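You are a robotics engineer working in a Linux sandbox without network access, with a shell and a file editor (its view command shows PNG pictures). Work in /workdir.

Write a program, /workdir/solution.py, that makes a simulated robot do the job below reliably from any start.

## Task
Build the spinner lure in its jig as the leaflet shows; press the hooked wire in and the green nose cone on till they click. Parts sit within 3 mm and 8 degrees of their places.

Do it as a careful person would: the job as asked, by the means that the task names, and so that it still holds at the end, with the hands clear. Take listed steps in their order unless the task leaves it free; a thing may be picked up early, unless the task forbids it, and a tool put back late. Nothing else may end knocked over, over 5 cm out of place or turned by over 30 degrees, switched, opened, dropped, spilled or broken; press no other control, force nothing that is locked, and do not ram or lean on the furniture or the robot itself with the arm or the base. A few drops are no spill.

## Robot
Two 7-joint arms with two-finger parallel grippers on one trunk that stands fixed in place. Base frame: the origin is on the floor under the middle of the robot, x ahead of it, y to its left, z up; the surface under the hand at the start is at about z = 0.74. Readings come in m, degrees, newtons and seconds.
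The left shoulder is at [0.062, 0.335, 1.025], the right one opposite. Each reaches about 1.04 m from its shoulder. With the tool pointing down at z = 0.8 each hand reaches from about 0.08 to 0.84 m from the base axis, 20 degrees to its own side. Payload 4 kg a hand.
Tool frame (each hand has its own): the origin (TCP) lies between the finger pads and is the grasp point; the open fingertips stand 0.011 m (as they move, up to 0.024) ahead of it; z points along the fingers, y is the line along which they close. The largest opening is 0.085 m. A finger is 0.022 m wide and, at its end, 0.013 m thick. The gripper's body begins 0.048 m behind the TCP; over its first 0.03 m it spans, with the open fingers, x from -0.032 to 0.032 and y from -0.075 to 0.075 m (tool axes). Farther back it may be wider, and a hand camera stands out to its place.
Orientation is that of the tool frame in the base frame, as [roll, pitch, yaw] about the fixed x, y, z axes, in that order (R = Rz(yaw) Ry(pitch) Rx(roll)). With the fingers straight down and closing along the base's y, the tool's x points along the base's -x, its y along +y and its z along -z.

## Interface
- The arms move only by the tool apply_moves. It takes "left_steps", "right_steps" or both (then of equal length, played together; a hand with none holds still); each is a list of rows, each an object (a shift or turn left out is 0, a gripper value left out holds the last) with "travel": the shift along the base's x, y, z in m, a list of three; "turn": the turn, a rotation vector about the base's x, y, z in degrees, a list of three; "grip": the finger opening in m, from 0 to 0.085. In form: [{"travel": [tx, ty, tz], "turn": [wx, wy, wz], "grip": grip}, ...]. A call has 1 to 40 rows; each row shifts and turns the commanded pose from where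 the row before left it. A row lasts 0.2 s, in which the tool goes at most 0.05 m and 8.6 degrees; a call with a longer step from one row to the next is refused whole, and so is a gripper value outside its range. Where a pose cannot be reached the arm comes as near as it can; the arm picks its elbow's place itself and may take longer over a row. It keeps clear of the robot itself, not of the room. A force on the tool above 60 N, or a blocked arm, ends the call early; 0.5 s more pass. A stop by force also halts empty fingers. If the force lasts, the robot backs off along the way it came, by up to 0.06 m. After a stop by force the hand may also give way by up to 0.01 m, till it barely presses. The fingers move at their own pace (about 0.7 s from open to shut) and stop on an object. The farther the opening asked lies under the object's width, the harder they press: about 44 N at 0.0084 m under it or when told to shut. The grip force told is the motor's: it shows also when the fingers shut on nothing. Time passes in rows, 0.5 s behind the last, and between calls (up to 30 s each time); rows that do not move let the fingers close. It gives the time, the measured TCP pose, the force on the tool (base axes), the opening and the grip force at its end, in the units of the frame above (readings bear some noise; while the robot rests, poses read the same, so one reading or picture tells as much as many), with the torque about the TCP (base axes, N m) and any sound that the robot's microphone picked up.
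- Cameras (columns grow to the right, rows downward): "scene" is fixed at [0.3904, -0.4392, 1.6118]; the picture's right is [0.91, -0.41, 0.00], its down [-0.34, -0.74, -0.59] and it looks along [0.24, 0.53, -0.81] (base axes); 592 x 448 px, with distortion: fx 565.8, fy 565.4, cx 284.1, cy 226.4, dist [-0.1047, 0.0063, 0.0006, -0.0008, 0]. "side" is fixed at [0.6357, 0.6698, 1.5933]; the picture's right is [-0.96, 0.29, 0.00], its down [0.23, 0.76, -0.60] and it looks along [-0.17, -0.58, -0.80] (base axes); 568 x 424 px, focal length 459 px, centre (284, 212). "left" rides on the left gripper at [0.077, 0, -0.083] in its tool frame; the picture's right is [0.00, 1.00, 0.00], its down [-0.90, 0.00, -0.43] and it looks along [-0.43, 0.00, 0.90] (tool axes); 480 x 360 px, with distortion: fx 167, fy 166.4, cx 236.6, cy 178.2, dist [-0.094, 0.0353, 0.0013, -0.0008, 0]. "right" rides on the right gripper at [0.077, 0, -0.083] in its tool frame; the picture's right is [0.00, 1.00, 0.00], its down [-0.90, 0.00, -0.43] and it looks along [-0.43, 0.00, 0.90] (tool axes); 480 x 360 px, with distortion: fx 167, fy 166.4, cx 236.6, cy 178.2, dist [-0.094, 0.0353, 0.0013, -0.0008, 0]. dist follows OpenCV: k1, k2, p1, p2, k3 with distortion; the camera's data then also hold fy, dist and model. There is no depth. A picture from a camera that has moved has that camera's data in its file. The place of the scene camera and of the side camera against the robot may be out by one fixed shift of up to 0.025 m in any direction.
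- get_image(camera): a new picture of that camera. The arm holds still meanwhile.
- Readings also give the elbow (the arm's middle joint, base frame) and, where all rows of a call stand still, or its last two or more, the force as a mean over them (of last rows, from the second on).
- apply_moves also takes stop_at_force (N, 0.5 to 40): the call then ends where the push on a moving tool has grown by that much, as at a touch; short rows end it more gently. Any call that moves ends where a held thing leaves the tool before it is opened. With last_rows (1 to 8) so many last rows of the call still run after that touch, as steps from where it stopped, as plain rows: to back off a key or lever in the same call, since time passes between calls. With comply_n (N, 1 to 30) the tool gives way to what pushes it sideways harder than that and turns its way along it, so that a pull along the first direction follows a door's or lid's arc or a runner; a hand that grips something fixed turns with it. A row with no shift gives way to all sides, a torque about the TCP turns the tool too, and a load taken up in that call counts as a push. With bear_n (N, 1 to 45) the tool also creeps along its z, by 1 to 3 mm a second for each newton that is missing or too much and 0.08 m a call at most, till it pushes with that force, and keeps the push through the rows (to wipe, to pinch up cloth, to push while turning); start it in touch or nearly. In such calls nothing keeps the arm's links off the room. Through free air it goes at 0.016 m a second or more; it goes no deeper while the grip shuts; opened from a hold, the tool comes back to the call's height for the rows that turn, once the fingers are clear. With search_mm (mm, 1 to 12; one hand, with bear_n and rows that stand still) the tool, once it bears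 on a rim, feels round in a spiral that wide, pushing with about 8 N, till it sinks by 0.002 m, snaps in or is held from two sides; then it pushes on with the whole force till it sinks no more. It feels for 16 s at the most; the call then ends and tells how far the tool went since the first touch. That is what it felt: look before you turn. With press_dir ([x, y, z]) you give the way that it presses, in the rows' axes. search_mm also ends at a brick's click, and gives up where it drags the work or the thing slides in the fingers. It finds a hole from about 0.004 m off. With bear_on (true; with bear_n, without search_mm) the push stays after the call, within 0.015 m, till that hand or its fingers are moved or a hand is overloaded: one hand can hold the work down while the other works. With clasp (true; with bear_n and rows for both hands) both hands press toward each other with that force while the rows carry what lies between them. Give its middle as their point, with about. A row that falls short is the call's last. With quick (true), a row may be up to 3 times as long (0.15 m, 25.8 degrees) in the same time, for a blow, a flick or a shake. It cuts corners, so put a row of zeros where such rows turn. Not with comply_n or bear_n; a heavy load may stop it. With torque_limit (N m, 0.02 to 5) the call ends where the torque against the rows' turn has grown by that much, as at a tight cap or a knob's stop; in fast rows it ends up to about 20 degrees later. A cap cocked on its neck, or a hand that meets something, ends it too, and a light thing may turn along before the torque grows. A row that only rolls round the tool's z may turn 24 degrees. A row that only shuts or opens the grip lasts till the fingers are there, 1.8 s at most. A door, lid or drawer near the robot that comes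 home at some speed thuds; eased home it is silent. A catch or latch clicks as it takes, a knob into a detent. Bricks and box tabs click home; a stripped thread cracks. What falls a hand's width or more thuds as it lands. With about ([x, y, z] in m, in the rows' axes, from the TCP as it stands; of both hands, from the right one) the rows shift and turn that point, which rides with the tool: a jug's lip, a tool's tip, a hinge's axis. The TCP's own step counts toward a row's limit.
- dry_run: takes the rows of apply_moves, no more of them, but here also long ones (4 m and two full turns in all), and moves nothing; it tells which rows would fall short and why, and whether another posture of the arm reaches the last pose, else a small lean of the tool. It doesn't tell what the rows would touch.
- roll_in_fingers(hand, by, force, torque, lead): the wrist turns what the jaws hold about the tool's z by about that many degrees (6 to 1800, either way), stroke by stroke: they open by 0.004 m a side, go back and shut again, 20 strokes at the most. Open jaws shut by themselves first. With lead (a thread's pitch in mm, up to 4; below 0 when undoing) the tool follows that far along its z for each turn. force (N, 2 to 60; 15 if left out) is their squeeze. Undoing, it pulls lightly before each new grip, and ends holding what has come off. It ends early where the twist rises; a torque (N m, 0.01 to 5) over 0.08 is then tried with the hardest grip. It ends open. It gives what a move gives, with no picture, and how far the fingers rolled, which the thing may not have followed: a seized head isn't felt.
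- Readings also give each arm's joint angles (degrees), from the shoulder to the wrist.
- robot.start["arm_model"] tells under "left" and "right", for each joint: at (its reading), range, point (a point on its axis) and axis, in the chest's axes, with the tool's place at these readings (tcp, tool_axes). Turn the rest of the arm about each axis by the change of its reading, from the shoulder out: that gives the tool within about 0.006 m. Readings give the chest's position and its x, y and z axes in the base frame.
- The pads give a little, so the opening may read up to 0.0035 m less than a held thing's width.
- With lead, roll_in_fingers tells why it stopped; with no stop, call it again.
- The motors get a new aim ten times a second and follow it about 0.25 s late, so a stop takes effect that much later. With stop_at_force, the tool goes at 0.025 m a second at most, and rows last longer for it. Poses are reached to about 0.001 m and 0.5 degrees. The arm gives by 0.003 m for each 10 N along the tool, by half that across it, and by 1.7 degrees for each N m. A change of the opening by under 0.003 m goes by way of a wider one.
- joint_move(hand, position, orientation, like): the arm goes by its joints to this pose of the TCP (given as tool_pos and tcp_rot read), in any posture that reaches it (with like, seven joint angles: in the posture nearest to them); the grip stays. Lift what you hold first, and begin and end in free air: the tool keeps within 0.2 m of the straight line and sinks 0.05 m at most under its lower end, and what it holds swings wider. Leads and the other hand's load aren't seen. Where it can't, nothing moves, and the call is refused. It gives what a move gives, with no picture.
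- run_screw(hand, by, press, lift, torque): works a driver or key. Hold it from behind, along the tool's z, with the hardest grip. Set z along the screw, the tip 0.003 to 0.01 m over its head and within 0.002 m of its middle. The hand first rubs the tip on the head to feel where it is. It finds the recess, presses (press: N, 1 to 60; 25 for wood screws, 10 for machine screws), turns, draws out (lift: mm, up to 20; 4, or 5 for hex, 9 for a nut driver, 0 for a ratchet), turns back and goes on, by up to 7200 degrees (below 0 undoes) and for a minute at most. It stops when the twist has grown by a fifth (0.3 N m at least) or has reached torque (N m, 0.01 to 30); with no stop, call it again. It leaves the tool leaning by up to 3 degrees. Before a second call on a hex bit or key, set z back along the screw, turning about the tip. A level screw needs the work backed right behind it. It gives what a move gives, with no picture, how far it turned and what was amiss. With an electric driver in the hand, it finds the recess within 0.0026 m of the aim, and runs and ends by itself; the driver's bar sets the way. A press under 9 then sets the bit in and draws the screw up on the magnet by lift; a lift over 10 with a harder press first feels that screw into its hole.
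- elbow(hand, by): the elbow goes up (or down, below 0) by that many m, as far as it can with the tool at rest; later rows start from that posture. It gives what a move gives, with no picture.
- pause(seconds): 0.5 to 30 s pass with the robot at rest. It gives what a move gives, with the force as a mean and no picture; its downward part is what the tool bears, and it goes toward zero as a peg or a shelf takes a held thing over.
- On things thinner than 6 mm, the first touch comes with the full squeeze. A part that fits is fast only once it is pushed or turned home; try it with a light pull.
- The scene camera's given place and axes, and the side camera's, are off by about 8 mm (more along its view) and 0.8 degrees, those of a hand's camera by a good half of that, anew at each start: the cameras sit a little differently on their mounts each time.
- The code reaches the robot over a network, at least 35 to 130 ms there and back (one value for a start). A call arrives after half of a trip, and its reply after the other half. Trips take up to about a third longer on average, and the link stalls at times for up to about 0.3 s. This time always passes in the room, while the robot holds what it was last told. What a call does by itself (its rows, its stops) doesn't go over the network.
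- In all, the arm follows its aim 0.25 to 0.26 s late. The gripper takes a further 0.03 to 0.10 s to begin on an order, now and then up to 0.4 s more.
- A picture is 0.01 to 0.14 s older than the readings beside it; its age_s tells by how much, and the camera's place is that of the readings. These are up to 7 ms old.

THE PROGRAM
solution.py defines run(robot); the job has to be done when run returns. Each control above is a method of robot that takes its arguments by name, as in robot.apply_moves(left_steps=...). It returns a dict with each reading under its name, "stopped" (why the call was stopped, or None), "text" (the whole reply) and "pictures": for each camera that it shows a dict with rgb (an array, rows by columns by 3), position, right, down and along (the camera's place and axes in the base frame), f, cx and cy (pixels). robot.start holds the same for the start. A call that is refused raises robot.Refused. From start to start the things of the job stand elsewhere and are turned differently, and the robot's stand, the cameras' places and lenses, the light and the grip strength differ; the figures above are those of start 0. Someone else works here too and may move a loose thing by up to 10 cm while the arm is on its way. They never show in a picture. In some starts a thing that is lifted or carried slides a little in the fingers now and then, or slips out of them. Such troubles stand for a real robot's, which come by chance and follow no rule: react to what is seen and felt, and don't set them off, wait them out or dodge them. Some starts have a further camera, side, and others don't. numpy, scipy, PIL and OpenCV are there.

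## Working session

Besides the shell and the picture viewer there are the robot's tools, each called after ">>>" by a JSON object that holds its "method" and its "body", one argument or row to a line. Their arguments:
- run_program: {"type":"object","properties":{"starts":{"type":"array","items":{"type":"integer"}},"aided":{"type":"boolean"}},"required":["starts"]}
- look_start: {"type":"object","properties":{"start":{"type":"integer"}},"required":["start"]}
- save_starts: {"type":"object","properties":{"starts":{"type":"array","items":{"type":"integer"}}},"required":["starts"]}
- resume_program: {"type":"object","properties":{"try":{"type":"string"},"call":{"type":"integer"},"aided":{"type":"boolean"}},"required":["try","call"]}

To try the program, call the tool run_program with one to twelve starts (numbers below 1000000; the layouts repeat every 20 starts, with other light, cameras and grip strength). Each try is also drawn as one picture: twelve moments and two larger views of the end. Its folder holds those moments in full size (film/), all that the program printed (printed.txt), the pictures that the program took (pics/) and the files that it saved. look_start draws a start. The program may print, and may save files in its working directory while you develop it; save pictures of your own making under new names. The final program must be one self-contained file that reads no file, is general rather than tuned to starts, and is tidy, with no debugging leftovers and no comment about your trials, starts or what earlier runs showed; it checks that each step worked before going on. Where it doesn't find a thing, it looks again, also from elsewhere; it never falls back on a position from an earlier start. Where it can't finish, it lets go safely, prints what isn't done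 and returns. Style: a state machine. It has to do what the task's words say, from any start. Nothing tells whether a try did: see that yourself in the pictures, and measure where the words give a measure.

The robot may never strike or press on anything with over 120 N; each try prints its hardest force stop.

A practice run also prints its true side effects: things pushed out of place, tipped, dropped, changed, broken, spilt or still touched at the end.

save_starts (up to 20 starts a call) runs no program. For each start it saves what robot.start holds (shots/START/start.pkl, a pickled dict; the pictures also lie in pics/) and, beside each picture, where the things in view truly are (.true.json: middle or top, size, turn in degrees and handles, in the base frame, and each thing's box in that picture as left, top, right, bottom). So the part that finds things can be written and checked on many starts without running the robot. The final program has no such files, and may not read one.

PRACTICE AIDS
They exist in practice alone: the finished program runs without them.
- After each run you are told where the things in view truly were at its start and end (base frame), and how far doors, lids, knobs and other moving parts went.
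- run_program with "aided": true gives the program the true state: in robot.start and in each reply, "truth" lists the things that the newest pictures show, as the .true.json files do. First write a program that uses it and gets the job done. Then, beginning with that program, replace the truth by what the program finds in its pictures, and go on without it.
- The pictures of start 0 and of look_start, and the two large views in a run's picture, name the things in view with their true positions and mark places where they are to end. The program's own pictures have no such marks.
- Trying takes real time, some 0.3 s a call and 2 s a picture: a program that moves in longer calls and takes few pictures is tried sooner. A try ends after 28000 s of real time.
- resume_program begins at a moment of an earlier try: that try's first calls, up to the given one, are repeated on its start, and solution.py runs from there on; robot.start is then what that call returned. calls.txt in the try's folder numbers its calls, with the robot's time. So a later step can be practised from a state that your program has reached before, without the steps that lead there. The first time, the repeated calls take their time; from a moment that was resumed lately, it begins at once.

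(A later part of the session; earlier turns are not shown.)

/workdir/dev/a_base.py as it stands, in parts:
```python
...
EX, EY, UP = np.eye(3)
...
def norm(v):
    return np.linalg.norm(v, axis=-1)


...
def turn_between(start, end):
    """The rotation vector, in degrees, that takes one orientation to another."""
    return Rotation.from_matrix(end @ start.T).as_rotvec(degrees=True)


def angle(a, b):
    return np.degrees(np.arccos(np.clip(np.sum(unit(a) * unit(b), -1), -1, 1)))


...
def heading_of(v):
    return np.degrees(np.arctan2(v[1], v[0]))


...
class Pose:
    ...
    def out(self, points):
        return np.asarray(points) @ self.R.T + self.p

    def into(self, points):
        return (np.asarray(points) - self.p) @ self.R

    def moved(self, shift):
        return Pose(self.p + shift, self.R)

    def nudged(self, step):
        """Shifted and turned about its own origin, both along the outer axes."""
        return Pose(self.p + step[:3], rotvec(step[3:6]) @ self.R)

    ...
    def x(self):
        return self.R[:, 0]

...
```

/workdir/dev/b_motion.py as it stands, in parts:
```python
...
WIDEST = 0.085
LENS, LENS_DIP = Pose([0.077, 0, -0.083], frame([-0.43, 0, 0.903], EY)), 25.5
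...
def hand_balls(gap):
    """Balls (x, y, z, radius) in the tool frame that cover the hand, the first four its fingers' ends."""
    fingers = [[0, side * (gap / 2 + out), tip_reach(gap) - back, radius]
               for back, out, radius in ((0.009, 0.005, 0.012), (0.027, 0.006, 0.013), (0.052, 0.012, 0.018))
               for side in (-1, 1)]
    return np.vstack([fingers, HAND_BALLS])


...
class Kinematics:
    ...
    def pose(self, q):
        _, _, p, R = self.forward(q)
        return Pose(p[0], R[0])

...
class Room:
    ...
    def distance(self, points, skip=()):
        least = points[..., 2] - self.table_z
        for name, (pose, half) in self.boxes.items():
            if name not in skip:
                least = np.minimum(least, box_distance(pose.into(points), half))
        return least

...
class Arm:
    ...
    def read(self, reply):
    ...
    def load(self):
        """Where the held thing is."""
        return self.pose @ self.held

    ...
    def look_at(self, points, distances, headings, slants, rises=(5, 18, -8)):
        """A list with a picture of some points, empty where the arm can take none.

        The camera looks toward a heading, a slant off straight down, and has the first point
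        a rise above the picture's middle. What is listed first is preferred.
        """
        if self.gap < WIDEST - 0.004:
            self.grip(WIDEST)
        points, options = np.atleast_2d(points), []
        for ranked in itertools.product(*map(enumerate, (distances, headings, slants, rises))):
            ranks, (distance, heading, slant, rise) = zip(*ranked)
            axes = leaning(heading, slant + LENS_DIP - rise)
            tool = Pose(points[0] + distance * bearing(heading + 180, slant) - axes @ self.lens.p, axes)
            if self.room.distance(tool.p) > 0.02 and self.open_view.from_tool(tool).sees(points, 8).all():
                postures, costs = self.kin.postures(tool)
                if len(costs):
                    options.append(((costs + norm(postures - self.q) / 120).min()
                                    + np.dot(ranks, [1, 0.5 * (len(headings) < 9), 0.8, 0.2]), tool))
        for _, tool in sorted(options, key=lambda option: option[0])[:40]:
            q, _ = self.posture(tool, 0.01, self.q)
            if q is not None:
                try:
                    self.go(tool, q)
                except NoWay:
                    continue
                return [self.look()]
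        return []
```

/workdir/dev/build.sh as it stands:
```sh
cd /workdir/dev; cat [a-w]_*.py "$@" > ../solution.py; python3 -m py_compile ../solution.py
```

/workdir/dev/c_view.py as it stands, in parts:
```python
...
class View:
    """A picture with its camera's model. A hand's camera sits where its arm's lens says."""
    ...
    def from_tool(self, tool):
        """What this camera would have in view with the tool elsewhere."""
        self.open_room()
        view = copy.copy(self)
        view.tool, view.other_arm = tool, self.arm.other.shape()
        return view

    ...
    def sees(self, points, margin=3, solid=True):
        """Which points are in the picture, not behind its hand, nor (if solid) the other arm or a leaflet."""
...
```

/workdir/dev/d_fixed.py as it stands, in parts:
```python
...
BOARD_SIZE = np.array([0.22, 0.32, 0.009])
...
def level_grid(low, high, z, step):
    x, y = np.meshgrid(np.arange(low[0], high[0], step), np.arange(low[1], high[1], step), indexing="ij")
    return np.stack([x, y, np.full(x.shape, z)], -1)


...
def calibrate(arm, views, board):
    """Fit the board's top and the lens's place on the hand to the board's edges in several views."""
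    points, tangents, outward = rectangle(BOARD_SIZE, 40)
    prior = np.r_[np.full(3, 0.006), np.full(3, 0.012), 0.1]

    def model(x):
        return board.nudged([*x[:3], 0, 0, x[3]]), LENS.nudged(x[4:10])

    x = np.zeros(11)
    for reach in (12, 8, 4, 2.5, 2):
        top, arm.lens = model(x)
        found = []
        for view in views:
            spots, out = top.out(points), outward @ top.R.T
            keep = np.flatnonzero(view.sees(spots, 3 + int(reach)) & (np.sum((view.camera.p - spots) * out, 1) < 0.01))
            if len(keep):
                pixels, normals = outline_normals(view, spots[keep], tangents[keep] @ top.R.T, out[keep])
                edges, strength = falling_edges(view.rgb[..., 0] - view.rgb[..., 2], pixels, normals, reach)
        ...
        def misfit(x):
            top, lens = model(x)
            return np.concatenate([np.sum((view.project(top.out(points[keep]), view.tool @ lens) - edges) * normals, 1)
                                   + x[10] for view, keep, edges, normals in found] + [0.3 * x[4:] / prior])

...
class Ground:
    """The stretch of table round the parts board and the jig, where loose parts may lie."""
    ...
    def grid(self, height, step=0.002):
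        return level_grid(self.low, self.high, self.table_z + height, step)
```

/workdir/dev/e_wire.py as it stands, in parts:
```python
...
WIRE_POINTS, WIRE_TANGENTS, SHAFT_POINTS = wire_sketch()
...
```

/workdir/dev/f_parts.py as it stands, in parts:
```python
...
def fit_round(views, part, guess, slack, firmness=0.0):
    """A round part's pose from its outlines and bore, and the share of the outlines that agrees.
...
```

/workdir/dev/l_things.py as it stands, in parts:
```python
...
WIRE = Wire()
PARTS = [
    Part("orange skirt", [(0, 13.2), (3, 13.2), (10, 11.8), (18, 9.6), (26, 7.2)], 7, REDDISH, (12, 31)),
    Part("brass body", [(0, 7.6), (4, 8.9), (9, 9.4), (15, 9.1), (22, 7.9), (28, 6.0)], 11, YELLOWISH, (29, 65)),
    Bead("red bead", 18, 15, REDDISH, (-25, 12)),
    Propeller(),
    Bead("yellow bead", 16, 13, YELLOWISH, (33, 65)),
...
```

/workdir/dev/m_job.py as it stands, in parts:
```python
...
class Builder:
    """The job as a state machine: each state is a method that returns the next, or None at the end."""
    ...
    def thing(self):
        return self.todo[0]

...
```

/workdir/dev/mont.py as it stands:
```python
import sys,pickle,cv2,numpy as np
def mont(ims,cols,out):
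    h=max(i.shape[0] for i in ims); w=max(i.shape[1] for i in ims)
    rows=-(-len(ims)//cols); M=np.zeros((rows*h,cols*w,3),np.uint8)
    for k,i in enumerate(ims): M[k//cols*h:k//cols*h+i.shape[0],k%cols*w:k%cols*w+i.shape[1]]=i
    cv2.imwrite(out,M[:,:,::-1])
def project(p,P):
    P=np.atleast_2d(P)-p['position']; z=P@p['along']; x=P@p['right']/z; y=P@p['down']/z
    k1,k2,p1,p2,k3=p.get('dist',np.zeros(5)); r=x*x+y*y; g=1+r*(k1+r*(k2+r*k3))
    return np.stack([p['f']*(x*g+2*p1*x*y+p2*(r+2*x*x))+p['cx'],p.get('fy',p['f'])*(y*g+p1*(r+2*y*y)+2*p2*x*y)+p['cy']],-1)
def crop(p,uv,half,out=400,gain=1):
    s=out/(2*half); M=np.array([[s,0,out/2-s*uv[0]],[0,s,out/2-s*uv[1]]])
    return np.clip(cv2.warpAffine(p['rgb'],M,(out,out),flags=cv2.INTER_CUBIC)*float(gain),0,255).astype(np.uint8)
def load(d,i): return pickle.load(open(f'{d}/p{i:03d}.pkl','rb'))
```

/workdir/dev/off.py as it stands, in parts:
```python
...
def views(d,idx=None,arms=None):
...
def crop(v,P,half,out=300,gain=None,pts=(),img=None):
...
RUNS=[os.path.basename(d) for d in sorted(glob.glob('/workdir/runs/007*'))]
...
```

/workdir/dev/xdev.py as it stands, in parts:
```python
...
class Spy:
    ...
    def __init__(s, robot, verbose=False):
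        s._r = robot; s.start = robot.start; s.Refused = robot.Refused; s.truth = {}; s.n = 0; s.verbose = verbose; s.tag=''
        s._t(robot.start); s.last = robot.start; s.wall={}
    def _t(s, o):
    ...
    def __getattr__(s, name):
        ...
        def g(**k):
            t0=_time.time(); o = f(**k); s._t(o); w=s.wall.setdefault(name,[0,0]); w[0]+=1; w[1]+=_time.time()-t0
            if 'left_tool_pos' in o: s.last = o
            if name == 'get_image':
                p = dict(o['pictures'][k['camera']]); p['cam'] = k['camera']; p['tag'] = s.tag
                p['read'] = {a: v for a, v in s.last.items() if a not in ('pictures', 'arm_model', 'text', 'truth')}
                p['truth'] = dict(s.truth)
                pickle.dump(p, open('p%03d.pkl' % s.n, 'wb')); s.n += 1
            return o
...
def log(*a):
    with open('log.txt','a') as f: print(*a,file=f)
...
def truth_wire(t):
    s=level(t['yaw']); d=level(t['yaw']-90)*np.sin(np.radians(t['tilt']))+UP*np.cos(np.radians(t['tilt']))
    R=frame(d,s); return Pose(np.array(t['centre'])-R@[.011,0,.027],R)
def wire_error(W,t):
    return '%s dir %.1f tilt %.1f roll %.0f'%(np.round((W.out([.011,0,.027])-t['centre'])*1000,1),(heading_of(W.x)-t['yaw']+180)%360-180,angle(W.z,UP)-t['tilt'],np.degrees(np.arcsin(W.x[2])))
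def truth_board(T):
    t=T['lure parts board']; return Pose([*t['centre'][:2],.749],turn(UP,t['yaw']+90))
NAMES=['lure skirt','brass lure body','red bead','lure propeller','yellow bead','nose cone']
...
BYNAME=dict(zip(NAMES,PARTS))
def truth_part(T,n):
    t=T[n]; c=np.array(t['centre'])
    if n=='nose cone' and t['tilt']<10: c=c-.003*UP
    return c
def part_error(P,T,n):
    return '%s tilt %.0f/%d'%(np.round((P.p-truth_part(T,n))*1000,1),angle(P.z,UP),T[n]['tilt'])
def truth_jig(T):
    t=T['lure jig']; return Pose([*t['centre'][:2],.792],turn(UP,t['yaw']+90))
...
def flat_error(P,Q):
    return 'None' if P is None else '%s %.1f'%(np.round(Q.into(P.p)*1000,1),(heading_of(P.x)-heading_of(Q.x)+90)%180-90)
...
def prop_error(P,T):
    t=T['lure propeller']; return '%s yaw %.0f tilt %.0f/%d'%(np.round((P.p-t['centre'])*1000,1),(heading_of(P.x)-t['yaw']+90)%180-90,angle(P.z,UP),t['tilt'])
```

```bash
cd /workdir/dev; cat > xjob.py <<'E'
TRUTHNAME={WIRE:'hooked wire',**dict(zip(PARTS,NAMES))}
THINGS=[WIRE,*PARTS]
def terr(spy,thing,P):
    T=spy.truth; n=TRUTHNAME[thing]
    if P is None: return 'None'
    if n not in T: return str(np.round(P.p*1000))+' tilt %.0f'%angle(P.z,UP)
    if thing is WIRE: return wire_error(P,T[n])
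    if n=='lure propeller': return prop_error(P,T)
    e=part_error(P,T,n)
    if n=='nose cone': e+=' yaw %.0f'%((heading_of(P.x)-T[n]['yaw']+90)%180-90)
    return e
def pk(o):
    if isinstance(o,Pose): return ('Pose',o.p,o.R)
    if any(o is t for t in THINGS): return ('Thing',[o is t for t in THINGS].index(True))
    if isinstance(o,dict): return ('dict',[(pk(k),pk(v)) for k,v in o.items()])
    if isinstance(o,(list,tuple)): return ('list',[pk(v) for v in o])
    if isinstance(o,set): return ('set',[pk(v) for v in o])
    if isinstance(o,Ground): return ('Ground',dict(o.__dict__))
    return ('raw',o)
def unpk(o):
    k=o[0]
    if k=='Pose': return Pose(o[1],o[2])
    if k=='Thing': return THINGS[o[1]]
    if k=='dict': return {unpk(a):unpk(b) for a,b in o[1]}
    if k=='list': return [unpk(v) for v in o[1]]
    if k=='set': return {unpk(v) for v in o[1]}
    if k=='Ground': g=Ground.__new__(Ground); g.__dict__.update(o[1]); return g
    return o[1]
SKIP=('room','arms','left','right','views')
def snapshot(b,name,spy):
    S={'state':name,'b':pk({k:v for k,v in b.__dict__.items() if k not in SKIP}),'room':pk([b.room.boxes,b.room.screens]),
       'arms':[pk({k:getattr(a,k) for k in('thing','held','width','lens','aim')}) for a in b.arms],'truth':spy.truth}
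    pickle.dump(S,open('s%04d.pkl'%spy.calls,'wb'))
STATES=['find_workplace','calibrate_hands','locate','search','pick','set_aside','hand_over','insert','thread','slide_down','press_cone','tamp_cone','turn_propeller','check','next_thing','recover','give_up','finish','fetch_jig','review']
def instrument(spy):
    T=spy.truth
    def wrap(cls,name,after=None,before=None):
        if not hasattr(cls,name): return
        f=getattr(cls,name)
        def g(self,*a,**k):
            if before: before(self,*a,**k)
            r=f(self,*a,**k)
            if after: after(self,r,*a,**k)
            return r
        g.__name__=name; setattr(cls,name,g)
    def wrapstate(name):
        if not hasattr(Builder,name): return
        f=getattr(Builder,name)
        def g(self):
            spy.tag=name+':'+(self.thing.name if self.todo else ''); snapshot(self,name,spy)
            log('%s c%d p%d t%.0f cpu%.0f'%(spy.tag,spy.calls,spy.n,spy.last['time'],_time.process_time()))
            try: return f(self)
            except Trouble as e: log('  !!',e); raise
        g.__name__=name; setattr(Builder,name,g)
    for s in STATES: wrapstate(s)
    def fw(b,r):
        if 'lure jig' in T: log('  board',flat_error(b.board,truth_board(T)),'jig',flat_error(b.jig,truth_jig(T)),'leaflets',[np.round(p.p,2) for p,_ in b.room.screens.values()])
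    wrap(Builder,'find_workplace',fw)
    def ch(b,r):
        if 'lure jig' in T: log('  board',flat_error(b.board,truth_board(T)),'holder',np.round(truth_board(T).into(b.room.boxes['holder'][0].p),3),[len(v) for v in b.views.values()])
    wrap(Builder,'calibrate_hands',ch)
    wrap(Builder,'note_places',lambda b,r,views,things:log('  places(%d)'%len(views),' | '.join(t.name[:4]+' '+terr(spy,t,b.places.get(t)) for t in things)))
    wrap(Builder,'locate',lambda b,r:log('  at',terr(spy,b.thing,b.places.get(b.thing)),r.__name__))
    def tk(b,g):
        P=b.places[b.thing]; log('  grasp cost %.1f open %.0f/%.0f head %.0f tilt %.0f'%(g.cost,g.opening*1000,g.width*1000,heading_of(g.pose.x),angle(g.pose.z,-UP)),np.round(g.pose.into(P.p)*1000,1))
    wrap(Builder,'take',None,tk)
    wrap(Builder,'refit_load',lambda b,r,arm,views:log('  load(%d)'%len(views),terr(spy,arm.thing,r),'moved',np.round((arm.held.p-spy.held.p)*1000,1),np.round(turn_between(spy.held.R,arm.held.R)),'gap %.1f'%(arm.gap*1000)),lambda b,arm,views:setattr(spy,'held',arm.held))
    wrap(Builder,'refit_jig',lambda b,r,views:'lure jig' in T and log('  jig(%d)'%len(views),flat_error(b.jig,truth_jig(T))))
    wrap(Builder,'refit_wire',lambda b,r,views:log('  shaft',terr(spy,WIRE,b.wire)))
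    def ln(a,r,pose,step=.03,**k):
        if r or a.reply.get('heard'): log('   ',a.side[0],'stop' if r else '',a.reply.get('heard') or '','short %.1f'%(1000*norm(pose.p-a.pose.p)),'F',a.force,'load',None if a.thing is None else np.round(a.load.p*1000,1),(a.reply['stopped'] or '')[8:90] if 'force on the tool changed' not in (a.reply['stopped'] or '') else '')
    wrap(Arm,'line',ln)
    wrap(Arm,'look_at',lambda a,r,*x,**k:r or log('    no view',a.side,np.round(np.atleast_2d(x[0])[0],3),list(x[2])[:3]))
    wrap(Builder,'press',lambda b,r,arm,most:log('  pressed',r,np.round(arm.load.p*1000,1),arm.reply[arm.side+'_grasp_force']))
    def nt(b):
        n=TRUTHNAME[b.thing]
        if n in T: log('  TRUE',T[n]['centre'],T[n]['yaw'],T[n]['tilt'],'jig',T['lure jig']['centre'][:2],T['lure jig']['yaw'])
    wrap(Builder,'next_thing',None,nt)
RESUME=None
def run(robot):
    import traceback
    if RESUME:
        d='/workdir/runs/%s/'%RESUME[0]; S=pickle.load(open(d+'s%04d.pkl'%RESUME[1],'rb')); s=pickle.load(open(d+'start.pkl','rb'))
        r=robot.pause(seconds=.5); st=dict(s); st.update(r); st['truth']=list(S['truth'].values()); robot.start=st
    pickle.dump({k:v for k,v in robot.start.items() if k!='truth'},open('start.pkl','wb'))
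    spy=Spy(robot); instrument(spy); b=Builder(spy)
    if RESUME:
        spy.calls=RESUME[1]+1; b.__dict__.update(unpk(S['b'])); b.room.boxes,b.room.screens=unpk(S['room'])
        for a,A in zip(b.arms,S['arms']):
            a.__dict__.update(unpk(A)); g=a.gap; a.gap=WIDEST; a.open_view=View(s['pictures'][a.side],a); a.gap=g
        b.find_workplace=getattr(b,RESUME[2] if len(RESUME)>2 else S['state'])
    try: b.run()
    except Exception: log(traceback.format_exc()); raise
    log('END t%.0f calls %d pics %d'%(spy.last['time'],spy.calls,spy.n),{k:(v[0],round(v[1])) for k,v in spy.wall.items()})
E
python3 - <<'E'
s=open('xdev.py').read()
s=s.replace("s.wall={}","s.wall={}; s.calls=0").replace("t0=_time.time(); o = f(**k);","t0=_time.time(); s.calls+=1; o = f(**k);")
open('xdev.py','w').write(s)
E
sh build.sh xdev.py xjob.py
```

```text
(no output)
```

>>> {"method": "run_program", "body": {
  "starts": [22,20],
  "aided": true
}}

```text
start 22: the program ran to its end; ended at 579 s after 374 calls; force stops 0; side effects: none; picture: runs/011_start22/film.png
truly, at the start (base frame, m): lure skirt middle [0.405, 0.281, 0.753], turned -21.0 degrees; brass lure body middle [0.463, 0.193, 0.763], turned 112.0 degrees; red bead middle [0.523, 0.246, 0.747], turned -123.0 degrees; lure propeller middle [0.482, 0.122, 0.756], turned 89.0 degrees; yellow bead middle [0.586, -0.055, 0.746], turned 74.0 degrees; hooked wire middle [0.385, 0.015, 0.752], turned -145.0 degrees; nose cone middle [0.271, 0.119, 0.763], turned -86.0 degrees; lure jig middle [0.41, -0.265, 0.766], turned -90.0 degrees; lure parts board middle [0.374, 0.059, 0.761], turned -90.0 degrees; lure leaflet middle [0.715, -0.009, 0.873], turned -88.0 degrees
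truly, at the end (base frame, m): lure skirt middle [0.41, -0.251, 0.837], turned 161.0 degrees; brass lure body middle [0.41, -0.251, 0.864], turned 178.0 degrees; red bead middle [0.41, -0.251, 0.886], turned 102.0 degrees; lure propeller middle [0.41, -0.251, 0.9], turned -91.0 degrees; yellow bead middle [0.586, -0.055, 0.746], turned 74.0 degrees; hooked wire middle [0.41, -0.263, 0.843], turned -90.0 degrees; nose cone middle [0.271, 0.12, 0.763], turned -86.0 degrees; lure parts board middle [0.375, 0.059, 0.761], turned -90.0 degrees; lure leaflet middle [0.715, -0.009, 0.873], turned -88.0 degrees; lure jig middle [0.41, -0.265, 0.766], turned -90.0 degrees; blue beaded hook middle [0.413, -0.576, 0.756], turned -96.0 degrees; yellow beaded hook middle [0.327, -0.558, 0.756], turned -82.0 degrees; red beaded hook middle [0.509, -0.562, 0.756], turned -76.0 degrees; yellow rig braid middle [0.341, -0.663, 0.75]; blue rig braid middle [0.421, -0.678, 0.75]; rig parts board middle [0.42, -0.675, 0.747], turned -90.0 degrees
The hooked wire is in place.
Setback: the orange skirt no longer lies where it was seen.
Setback: the orange skirt lies elsewhere.
The orange skirt is in place.
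The brass body is in place.
The red bead is in place.
The propeller is in place.
Setback: the yellow bead lies elsewhere.
Setback: the yellow bead lies awkwardly.
Setback: the yellow bead lies awkwardly.
Setback: the yellow bead lies awkwardly.
Setback: the yellow bead lies awkwardly.
Setback: the yellow bead lies awkwardly.
Setback: the yellow bead lies awkwardly.
Setback: the yellow bead lies awkwardly.
Setback: the yellow bead lies awkwardly.
Not done: fitting the yellow bead, fitting the nose cone.

start 20: the program ran to its end; ended at 493 s after 306 calls; force stops 0; side effects: none; picture: runs/011_start20/film.png
truly, at the start (base frame, m): lure skirt middle [0.514, 0.304, 0.762], turned -109.0 degrees; brass lure body middle [0.547, 0.376, 0.763], turned 143.0 degrees; red bead middle [0.463, 0.431, 0.747], turned 52.0 degrees; lure propeller middle [0.577, 0.426, 0.747], turned -157.0 degrees; yellow bead middle [0.542, 0.058, 0.746], turned -83.0 degrees; hooked wire middle [0.404, 0.323, 0.75], turned 66.0 degrees; nose cone middle [0.669, 0.253, 0.754], turned -156.0 degrees; lure parts board middle [0.52, 0.245, 0.761], turned -90.0 degrees; lure jig middle [0.51, -0.115, 0.766], turned -90.0 degrees
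truly, at the end (base frame, m): lure skirt middle [0.51, -0.102, 0.837], turned 100.0 degrees; brass lure body middle [0.51, -0.101, 0.864], turned 55.0 degrees; red bead middle [0.51, -0.102, 0.886], turned -131.0 degrees; lure propeller middle [0.51, -0.102, 0.9], turned -88.0 degrees; yellow bead middle [0.542, 0.058, 0.746], turned -83.0 degrees; hooked wire middle [0.51, -0.113, 0.843], turned -91.0 degrees; nose cone middle [0.669, 0.253, 0.754], turned -156.0 degrees; lure jig middle [0.51, -0.115, 0.766], turned -90.0 degrees; yellow beaded hook middle [0.427, -0.408, 0.756], turned -82.0 degrees; lure parts board middle [0.52, 0.245, 0.761], turned -90.0 degrees; blue beaded hook middle [0.512, -0.425, 0.756], turned -96.0 degrees; yellow rig braid middle [0.441, -0.513, 0.75]; blue rig braid middle [0.521, -0.528, 0.75]; rig parts board middle [0.52, -0.525, 0.747], turned -90.0 degrees; red beaded hook middle [0.609, -0.412, 0.756], turned -76.0 degrees; yellow lead weight middle [0.446, -0.597, 0.757], turned -104.0 degrees
The hooked wire is in place.
The orange skirt is in place.
The brass body is in place.
The red bead is in place.
The propeller is in place.
Setback: the yellow bead lies awkwardly.
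Setback: the yellow bead lies awkwardly.
Setback: the yellow bead lies awkwardly.
Setback: the yellow bead lies awkwardly.
Setback: the yellow bead lies awkwardly.
Setback: the yellow bead lies awkwardly.
Setback: the yellow bead lies awkwardly.
Setback: the yellow bead lies awkwardly.
Setback: the yellow bead lies awkwardly.
Not done: fitting the yellow bead, fitting the nose cone.
```

```bash
cd /workdir; cut -c1-330 runs/011_start22/log.txt | head -120; tail -1 runs/011_start22/log.txt
```

```text
find_workplace:hooked wire c0 p0 t0 cpu1
  board [ 6. -4.  0.] 0.0 jig [ 5.5 -3.2 -0. ] -0.9 leaflets [array([ 0.77, -0.  ,  0.83]), array([ 0.83, -0.83,  0.83])]
calibrate_hands:hooked wire c6 p4 t16 cpu7
  places(5) hook [-0.2 -0.3  0.1] dir 0.0 tilt -0.9 roll -9 | oran [-0.6  0.1 -1.7] tilt 0/0 | bras [ 0.3  0.4 -0.5] tilt 0/0 | red  [-0.4  1.   0.1] tilt 0/0 | prop [-0.4  0.2 -0.4] yaw -1 tilt 4/0 | yell None | nose [-0.6  0.4 -1.1] tilt 0/0 yaw 86
  board [ 0.2 -0.4 -1.5] -0.3 holder [0.056 0.104 0.015] [7, 5]
locate:hooked wire c26 p12 t60 cpu20
  at [-0.4 -0.5  0.8] dir 0.1 tilt -0.7 roll -9 pick
pick:hooked wire c31 p14 t79 cpu21
  grasp cost 0.1 open 28/12 head 125 tilt 1 [-5.  -0.  17.7]
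  load(1) [-0.2  1.6  2.5] dir -0.3 tilt -1.5 roll -10 moved [-0.2 -0.7 -1.5] [-1.  1.  0.] gap 11.6
hand_over:hooked wire c44 p16 t94 cpu21
  load(2) [-1.3 -1.5 -4.7] dir -14.1 tilt -1.0 roll -17 moved [-3.2 -0.2  2.9] [-18.  -1.  -0.] gap 11.6
insert:hooked wire c62 p18 t132 cpu22
    no view left [ 0.416 -0.268  0.817] [170, 150, 190]
  load(2) [-4.5  1.4 -1.8] dir -27.1 tilt 1.1 roll 1 moved [-1.3 -0.  -1. ] [-0.  1. 11.] gap 2.8
  jig(1) [ 0.3 -0.1 -0. ] -0.1
    r stop  short 6.5 F [0.  0.4 0.9] load [ 410.8 -251.1  850.1] 
    no view left [ 0.41  -0.265  0.817] [170, 150, 190]
  load(2) [-3.8 -1.4 -1.9] dir -24.2 tilt 0.4 roll -1 moved [ 1.6 -0.2 -0.1] [ 0. -1. -3.] gap 2.8
  jig(1) [ 0.5  0.  -0. ] 0.2
    r stop  short 6.3 F [-0.3  0.5  0.8] load [ 410.  -252.2  849.9] 
    no view left [ 0.411 -0.265  0.817] [170, 150, 190]
  load(2) [-4.3 -0.6 -2. ] dir -23.3 tilt 1.3 roll -1 moved [-1.1 -0.4 -0.7] [ 0. -1. -1.] gap 2.8
  jig(1) [ 0.5  0.  -0. ] 0.1
    r stop  short 6.4 F [-1.2  0.6 -0.1] load [ 410.3 -251.7  850.2] 
    no view left [ 0.411 -0.265  0.817] [170, 150, 190]
  load(2) [ 0.2  0.4 -2. ] dir -0.1 tilt -0.3 roll 0 moved [ 0.1  0.2 -0. ] [  0.   1. -23.] gap 2.8
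  jig(1) [ 0.5 -0.  -0. ] 0.1
    r  snap short 1.1 F [-0.1  0.6  2.6] load [ 410.4 -252.5  815. ] 
  pressed True [ 410.3 -252.5  815. ] 16.8
  TRUE [0.41, -0.263, 0.843] -90.0 0 jig [0.41, -0.265] -90.0
next_thing:hooked wire c121 p26 t197 cpu24
locate:orange skirt c123 p26 t210 cpu24
    no view left [0.404 0.281 0.751] [-180, -160, -140]
  at [-0.  -0.1 -1.1] tilt 0/0 pick
pick:orange skirt c128 p27 t219 cpu25
  grasp cost 0.4 open 42/26 head 75 tilt 38 [-3.8 -0.  14.7]
  !! the orange skirt no longer lies where it was seen
recover:orange skirt c134 p28 t239 cpu26
locate:orange skirt c136 p28 t242 cpu26
    no view left [0.405 0.281 0.752] [-180, -160, -140]
  at [-84.    4.9  -1.1] tilt 0/0 search
search:orange skirt c140 p29 t247 cpu27
  places(3) oran [ 0.2  0.  -1.3] tilt 0/0
  !! the orange skirt lies elsewhere
recover:orange skirt c147 p32 t267 cpu28
locate:orange skirt c148 p32 t268 cpu28
    no view left [0.489 0.276 0.752] [-180, -160, -140]
  at [ 0.5 -0.4 -1.1] tilt 0/0 pick
pick:orange skirt c150 p33 t272 cpu29
  grasp cost 0.4 open 42/26 head 90 tilt 38 [-3.8 -0.  14.7]
  load(1) [ 0.1  0.4 -1.2] tilt 0/0 moved [0.4 0.  0.2] [0. 0. 0.] gap 25.9
thread:orange skirt c160 p35 t284 cpu30
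  jig(2) [ 0.7 -0.1 -0. ] 0.2
  shaft [ 0.4  0.  -0. ] dir 0.2 tilt 0.0 roll 0
  load(3) [-1.3  0.  -0.7] tilt 0/0 moved [ 0.4  1.  -0.5] [ 0.  0. -0.] gap 25.9
    l stop  short 4.2 F [-0.6  0.6  0.9] load [ 410.5 -252.4  941.9] 
  jig(2) [ 0.6 -0.  -0. ] 0.3
  shaft [ 0.2  0.3 -0. ] dir 0.3 tilt 0.0 roll 0
  load(3) [-1.3 -0.  -1.1] tilt 0/0 moved [ 0.4 -0.5 -0.4] [0. 0. 0.] gap 25.9
slide_down:orange skirt c189 p41 t324 cpu31
check:orange skirt c193 p41 t333 cpu31
  TRUE [0.41, -0.251, 0.837] 162.0 0 jig [0.41, -0.265] -90.0
next_thing:orange skirt c195 p43 t333 cpu31
locate:brass body c196 p43 t336 cpu31
  at [-0.3  0.3 -1.2] tilt 0/0 pick
pick:brass body c203 p45 t348 cpu33
  grasp cost 0.0 open 35/19 head -165 tilt 38 [-2.4 -0.  14.4]
  load(1) [-0.   0.2 -1.6] tilt 8/1 moved [ 0.1 -0.   0.4] [-3. -6. -2.] gap 19.0
thread:brass body c216 p47 t363 cpu34
  jig(2) [ 0.8 -0.2 -0. ] 0.5
  shaft [ 0.4  0.4 -0. ] dir 0.5 tilt 0.0 roll 0
  load(3) [-0.6 -0.6  0.5] tilt 10/7 moved [ 0.6  0.5 -0.9] [6. 6. 5.] gap 19.0
slide_down:brass body c232 p50 t384 cpu35
    l stop  short 57.9 F [-0.2  0.5 -0.1] load [ 409.8 -251.9  923.7] 
check:brass body c236 p50 t389 cpu35
  TRUE [0.41, -0.251, 0.864] 178.0 0 jig [0.41, -0.265] -90.0
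next_thing:brass body c238 p52 t389 cpu35
locate:red bead c239 p52 t392 cpu35
    no view left [0.523 0.247 0.747] [-180, -160, -140]
  at [-0.5  0.9 -3. ] tilt 0/0 pick
pick:red bead c242 p53 t397 cpu35
  grasp cost 3.3 open 34/18 head 45 tilt 38 [-9.1 -0.  21.6]
  load(1) [-0.9 -0.4 -3.4] tilt 0/0 moved [-0.4 -0.3 -0.2] [-0. -0. -0.] gap 17.5
thread:red bead c255 p55 t416 cpu36
  jig(2) [ 0.4  0.2 -0. ] 0.1
  shaft [ 0.   0.6 -0. ] dir 0.1 tilt 0.0 roll 0
  load(3) [-1.3 -0.5 -0. ] tilt 0/0 moved [ 2.9  1.3 -2.5] [-0. -0.  0.] gap 17.5
    l stop  short 5.8 F [0.  0.1 1.5] load [ 410.5 -251.8  937.4] 
  jig(2) [ 0.3  0.3 -0. ] 0.1
  shaft [ 0.1  0.5 -0. ] dir 0.1 tilt 0.0 roll 0
  load(3) [-1.1 -0.7  0.2] tilt 0/0 moved [ 0.3 -0.5 -0.3] [ 0. -0. -0.] gap 17.5
slide_down:red bead c286 p61 t455 cpu37
check:red bead c290 p61 t462 cpu37
  TRUE [0.41, -0.251, 0.886] 102.0 0 jig [0.41, -0.265] -90.0
next_thing:red bead c292 p63 t462 cpu37
locate:propeller c293 p63 t465 cpu37
    no view left [0.482 0.122 0.756] [-180, -160, -140]
  at [0.2 1.  0.2] yaw -0 tilt 0/0 pick
pick:propeller c296 p64 t470 cpu39
  grasp cost 0.0 open 28/12 head 89 tilt 38 [-6.7  0.  19.4]
  load(1) [0.4 0.2 0.3] yaw -0 tilt 0/1 moved [-0.3  0.1 -0.3] [ 0. -0. -0.] gap 12.2
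thread:propeller c311 p66 t494 cpu40
  jig(2) [ 0.6 -0.2 -0. ] 0.3
  shaft [ 0.   0.1 -0. ] dir 0.3 tilt 0.0 roll 0
  load(3) [ 0.4 -1.1 -0.1] yaw 1 tilt 0/1 moved [ 0.4 -0.2  0.8] [ 0. -0. -0.] gap 12.2
slide_down:propeller c331 p69 t523 cpu41
check:propeller c335 p69 t528 cpu41
  TRUE [0.41, -0.251, 0.9] -91.0 0 jig [0.41, -0.265] -90.0
next_thing:propeller c337 p71 t528 cpu41
locate:yellow bead c338 p71 t531 cpu41
  at None search
search:yellow bead c338 p71 t531 cpu41
  places(5) yell [-1.4  0.3  0.5] tilt 0/0 | nose [-0.3 -0.1 -0.9] tilt 0/0 yaw 86
  !! the yellow bead lies elsewhere
recover:yellow bead c349 p76 t548 cpu43
locate:yellow bead c350 p76 t551 cpu43
    no view left [ 0.585 -0.055  0.746] [-180, -160, -140]
  at [-0.9 -0.4 -5.6] tilt 0/0 pick
pick:yellow bead c352 p77 t555 cpu44
END t579 calls 374 pics 84 {'get_image': (84, 51), 'joint_move': (119, 231), 'apply_moves': (166, 156)}
```

```bash
cd /workdir/dev; cat >> off.py <<'E'
exec(open('/workdir/dev/xjob.py').read())
def job(d):
    "views of a Builder run with its lenses and room"
    V=views(d); dd=glob.glob('/workdir/runs/'+d+'*')[0]; S=pickle.load(open(sorted(glob.glob(dd+'/s0*.pkl'))[-1],'rb'))
    for v in V:
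        v.arm.lens=unpk(S['arms'][v.cam=='right'])['lens']; v.arm.room.boxes,v.arm.room.screens=unpk(S['room'])
    return V
def snap(d,c): return pickle.load(open(glob.glob('/workdir/runs/'+d+'*')[0]+'/s%04d.pkl'%c,'rb'))
E
cat > /tmp/a.py <<'E'
exec(open('off.py').read())
V=job('011_start22')
ims=[]
for i in (15,16,17,18,19,24):
    v=V[i]; W=truth_wire(v.truth['hooked wire']); print(i,v.cam,v.tag)
    ims.append(crop(v,W.out([.01,0,-.01]),.07,500,pts=[W.out(WIRE_POINTS[::3])] if i in(24,) else []))
mont(ims,3,'/workdir/v/a.png')
E
python3 /tmp/a.py
```

```text
15 left pick:hooked wire
16 left hand_over:hooked wire
17 right hand_over:hooked wire
18 left insert:hooked wire
19 right insert:hooked wire
24 left insert:hooked wire
```

View /workdir/v/a.png

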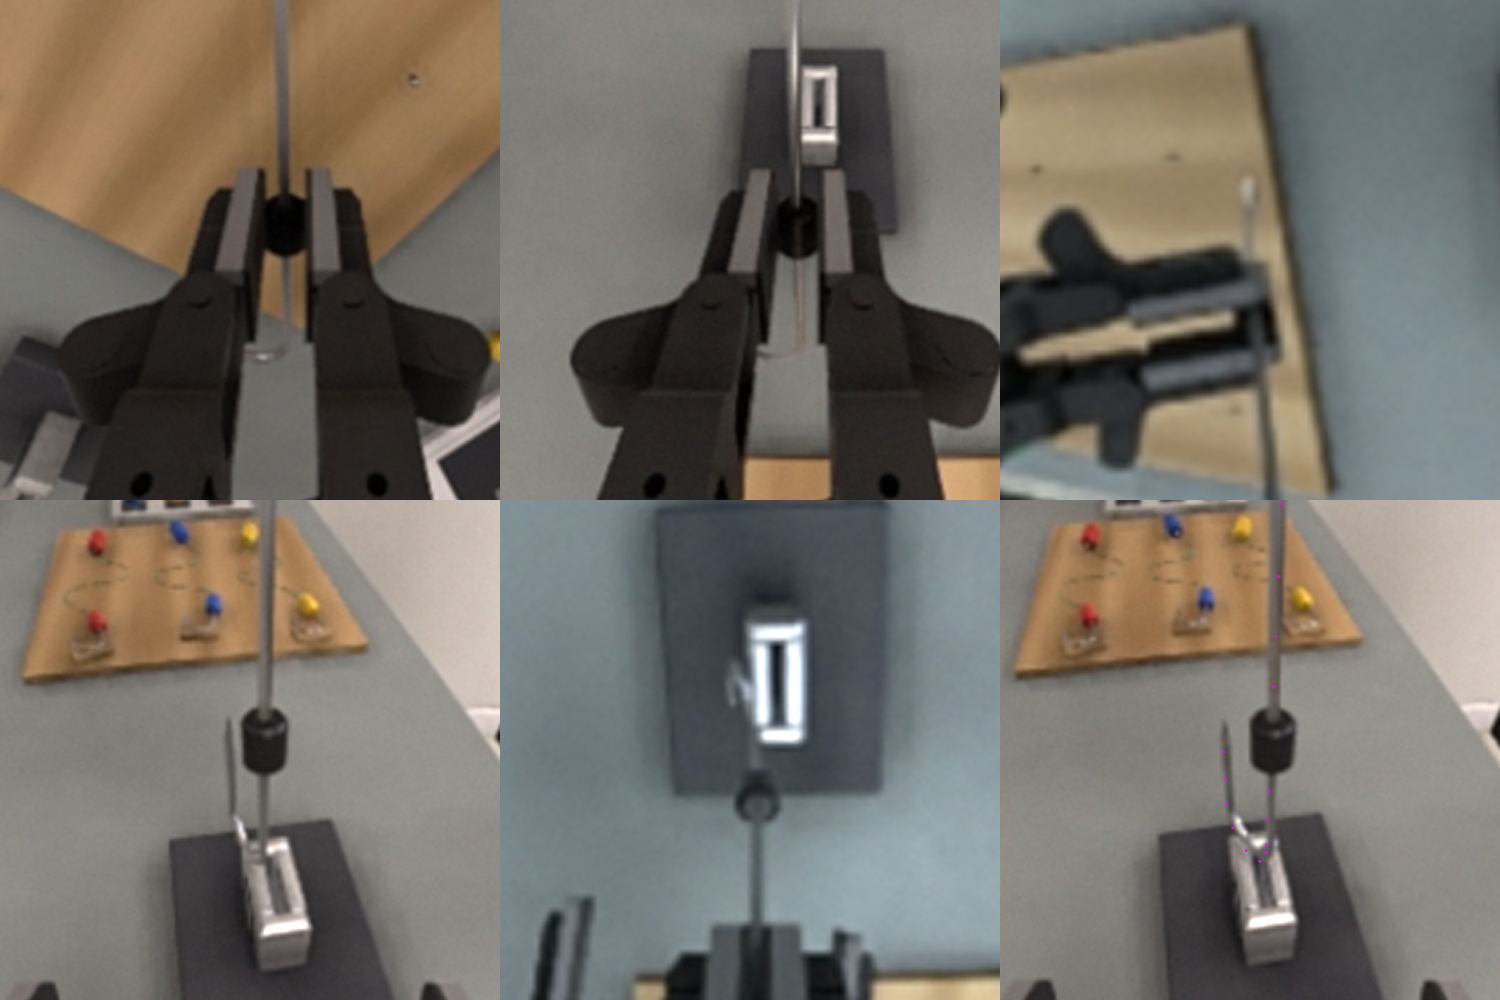

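```bash
cd /workdir/dev; python3 - <<'E'
s=open('b_motion.py').read()
s=s.replace("""        points, options = np.atleast_2d(points), []
""","""        points, hand, options = np.atleast_2d(points), hand_balls(WIDEST), []
""")
s=s.replace("""            if self.room.distance(tool.p) > 0.02 and self.open_view.from_tool(tool).sees(points, 8).all():
""","""            free = self.room.distance(tool.out(hand[:, :3])) - hand[:, 3]
            if free.min() > 0.01 and self.open_view.from_tool(tool).sees(points, 8).all():
""")
open('b_motion.py','w').write(s)
s=open('d_fixed.py').read()
s=s.replace("""    prior = np.r_[np.full(3, 0.006), np.full(3, 0.012), 0.1]

    def model(x):
        return board.nudged([*x[:3], 0, 0, x[3]]), LENS.nudged(x[4:10])

    x = np.zeros(11)
""","""    prior = np.r_[np.full(3, 0.006), np.full(3, 0.012), 0.1]

    def model(x):
        return board.nudged([*x[:2], 0, 0, 0, x[2]]), LENS.nudged(x[3:9])

    x = np.zeros(10)
""").replace("+ x[10] for view, keep, edges, normals in found] + [0.3 * x[4:] / prior])","+ x[9] for view, keep, edges, normals in found] + [0.3 * x[3:] / prior])")
s=s.replace("""        return level_grid(self.low, self.high, self.table_z + height, step)
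""","""        return level_grid(self.low, self.high, self.table_z + height, step)

    def under(self, z):
        \"\"\"The height of the table or of the board, whichever is nearer.\"\"\"
        return self.table_z + BOARD_SIZE[2] * (z > self.table_z + BOARD_SIZE[2] / 2)
""")
open('d_fixed.py','w').write(s)
E
cat > /tmp/a.py <<'E'
exec(open('off.py').read())
import importlib
# compare calibrations: board height fixed (new) on the 007 sets, part errors on close-ups
for d in RUNS[:8]:
    V=views(d); T=V[-1].truth; out=[]
    old=pickle.load(open('/workdir/runs/'+d+'/lens.pkl','rb'))
    for s in ('left','right'):
        W=[v for v in V if v.cam==s and v.tag in('start','rcal','survey')]
        top,mad=calibrate(W[0].arm,W,truth_board(T).moved([.003,-.002,0]))
        out.append('%s mad %.2f board %s dlens %s'%(s[0],mad,flat_error(top,truth_board(T)),np.round((W[0].arm.lens.p-old[s][0])*1000,1)))
    print(d,*out)
    arm=[v for v in V if v.cam=='left'][0].arm; new=arm.lens
    W=[v for v in V if v.cam=='left' and v.tag=='survey']
    for lens in (Pose(*old['left']),new):
        arm.lens=lens; E=[]
        for n in NAMES:
            if 'prop' in n or T[n]['tilt']>5: continue
            P,sh=fit_round(W,BYNAME[n],Pose(truth_part(T,n)),.004); E.append((P.p-truth_part(T,n))*1000)
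        print('    ',np.round(np.mean(E,0),1),np.round(np.std(E,0),1))
E
python3 /tmp/a.py
```

```text
007_start20 l mad 0.08 board [-0.2  0.5  0. ] 0.1 dlens [ 0.1 -0.2 -0.7] r mad 0.07 board [0.5 0.6 0. ] -0.2 dlens [-0.  -0.1 -0.3]
     [-0.2  0.4  0.1] [0.2 0.2 0.9]
     [-0.1  0.5  0.7] [0.2 0.2 0.9]
007_start22 l mad 0.07 board [ 0.4 -0.4  0. ] -0.3 dlens [-0.   0.   0.2] r mad 0.07 board [-0.1 -0.3  0. ] -0.3 dlens [ 0.1  0.1 -0.9]
     [-0.3  0.2  0.6] [0.3 0.3 0.8]
     [-0.3  0.2  0.3] [0.3 0.3 0.8]
007_start23 l mad 0.08 board [-0.7  0.4  0. ] -0.2 dlens [ 0.  -0.  -0.1] r mad 0.06 board [-1.   0.7  0. ] -0.0 dlens [-0.  -0.  -0.4]
     [-0.2 -0.2  0.8] [0.4 0.3 0.6]
     [-0.2 -0.2  0.8] [0.4 0.3 0.5]
007_start25 l mad 0.09 board [-0.1  0.2  0. ] 0.1 dlens [ 0.1 -0.1 -0.3] r mad 0.05 board [-0.3  0.1  0. ] 0.0 dlens [-0.  -0.   0.3]
     [-0.2  0.1 -0.1] [0.4 0.3 0.9]
     [-0.1  0.1  0.1] [0.4 0.3 0.9]
007_start27 l mad 0.07 board [-0.1  0.1  0. ] 0.0 dlens [ 0.  -0.1 -0.2] r mad 0.10 board [0.9 0.9 0. ] -0.3 dlens [ 0.  0. -0.]
     [-0.1 -0.   0.7] [0.2 0.2 0.6]
     [-0.   0.   0.8] [0.2 0.2 0.7]
007_start28 l mad 0.07 board [-0.2  0.3  0. ] 0.1 dlens [-0.  -0.1 -0.6] r mad 0.07 board [0.7 0.4 0. ] -0.3 dlens [-0.  -0.1 -0.2]
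     [-0.1 -0.  -0.3] [0.3 0.3 0.5]
     [-0.   0.1  0.3] [0.3 0.3 0.6]
007_start29 l mad 0.08 board [-0.2  0.4  0. ] 0.0 dlens [ 0.  -0.1 -0.3] r mad 0.10 board [0.1 0.1 0. ] -0.0 dlens [-0.1  0.2 -1.2]
     [-0.3  0.4  0.3] [0.2 0.2 0.7]
     [-0.2  0.5  0.5] [0.2 0.2 0.6]
007_start31 l mad 0.12 board [0.  0.1 0. ] -0.0 dlens [ 0.7 -0.4 -1.4] r mad 0.07 board [ 0.3 -0.   0. ] -0.2 dlens [ 0.   0.  -0.4]
     [-0.2  0.1 -1.5] [0.3 0.2 0.4]
     [-0.   0.4 -0.1] [0.3 0.3 0.5]
```

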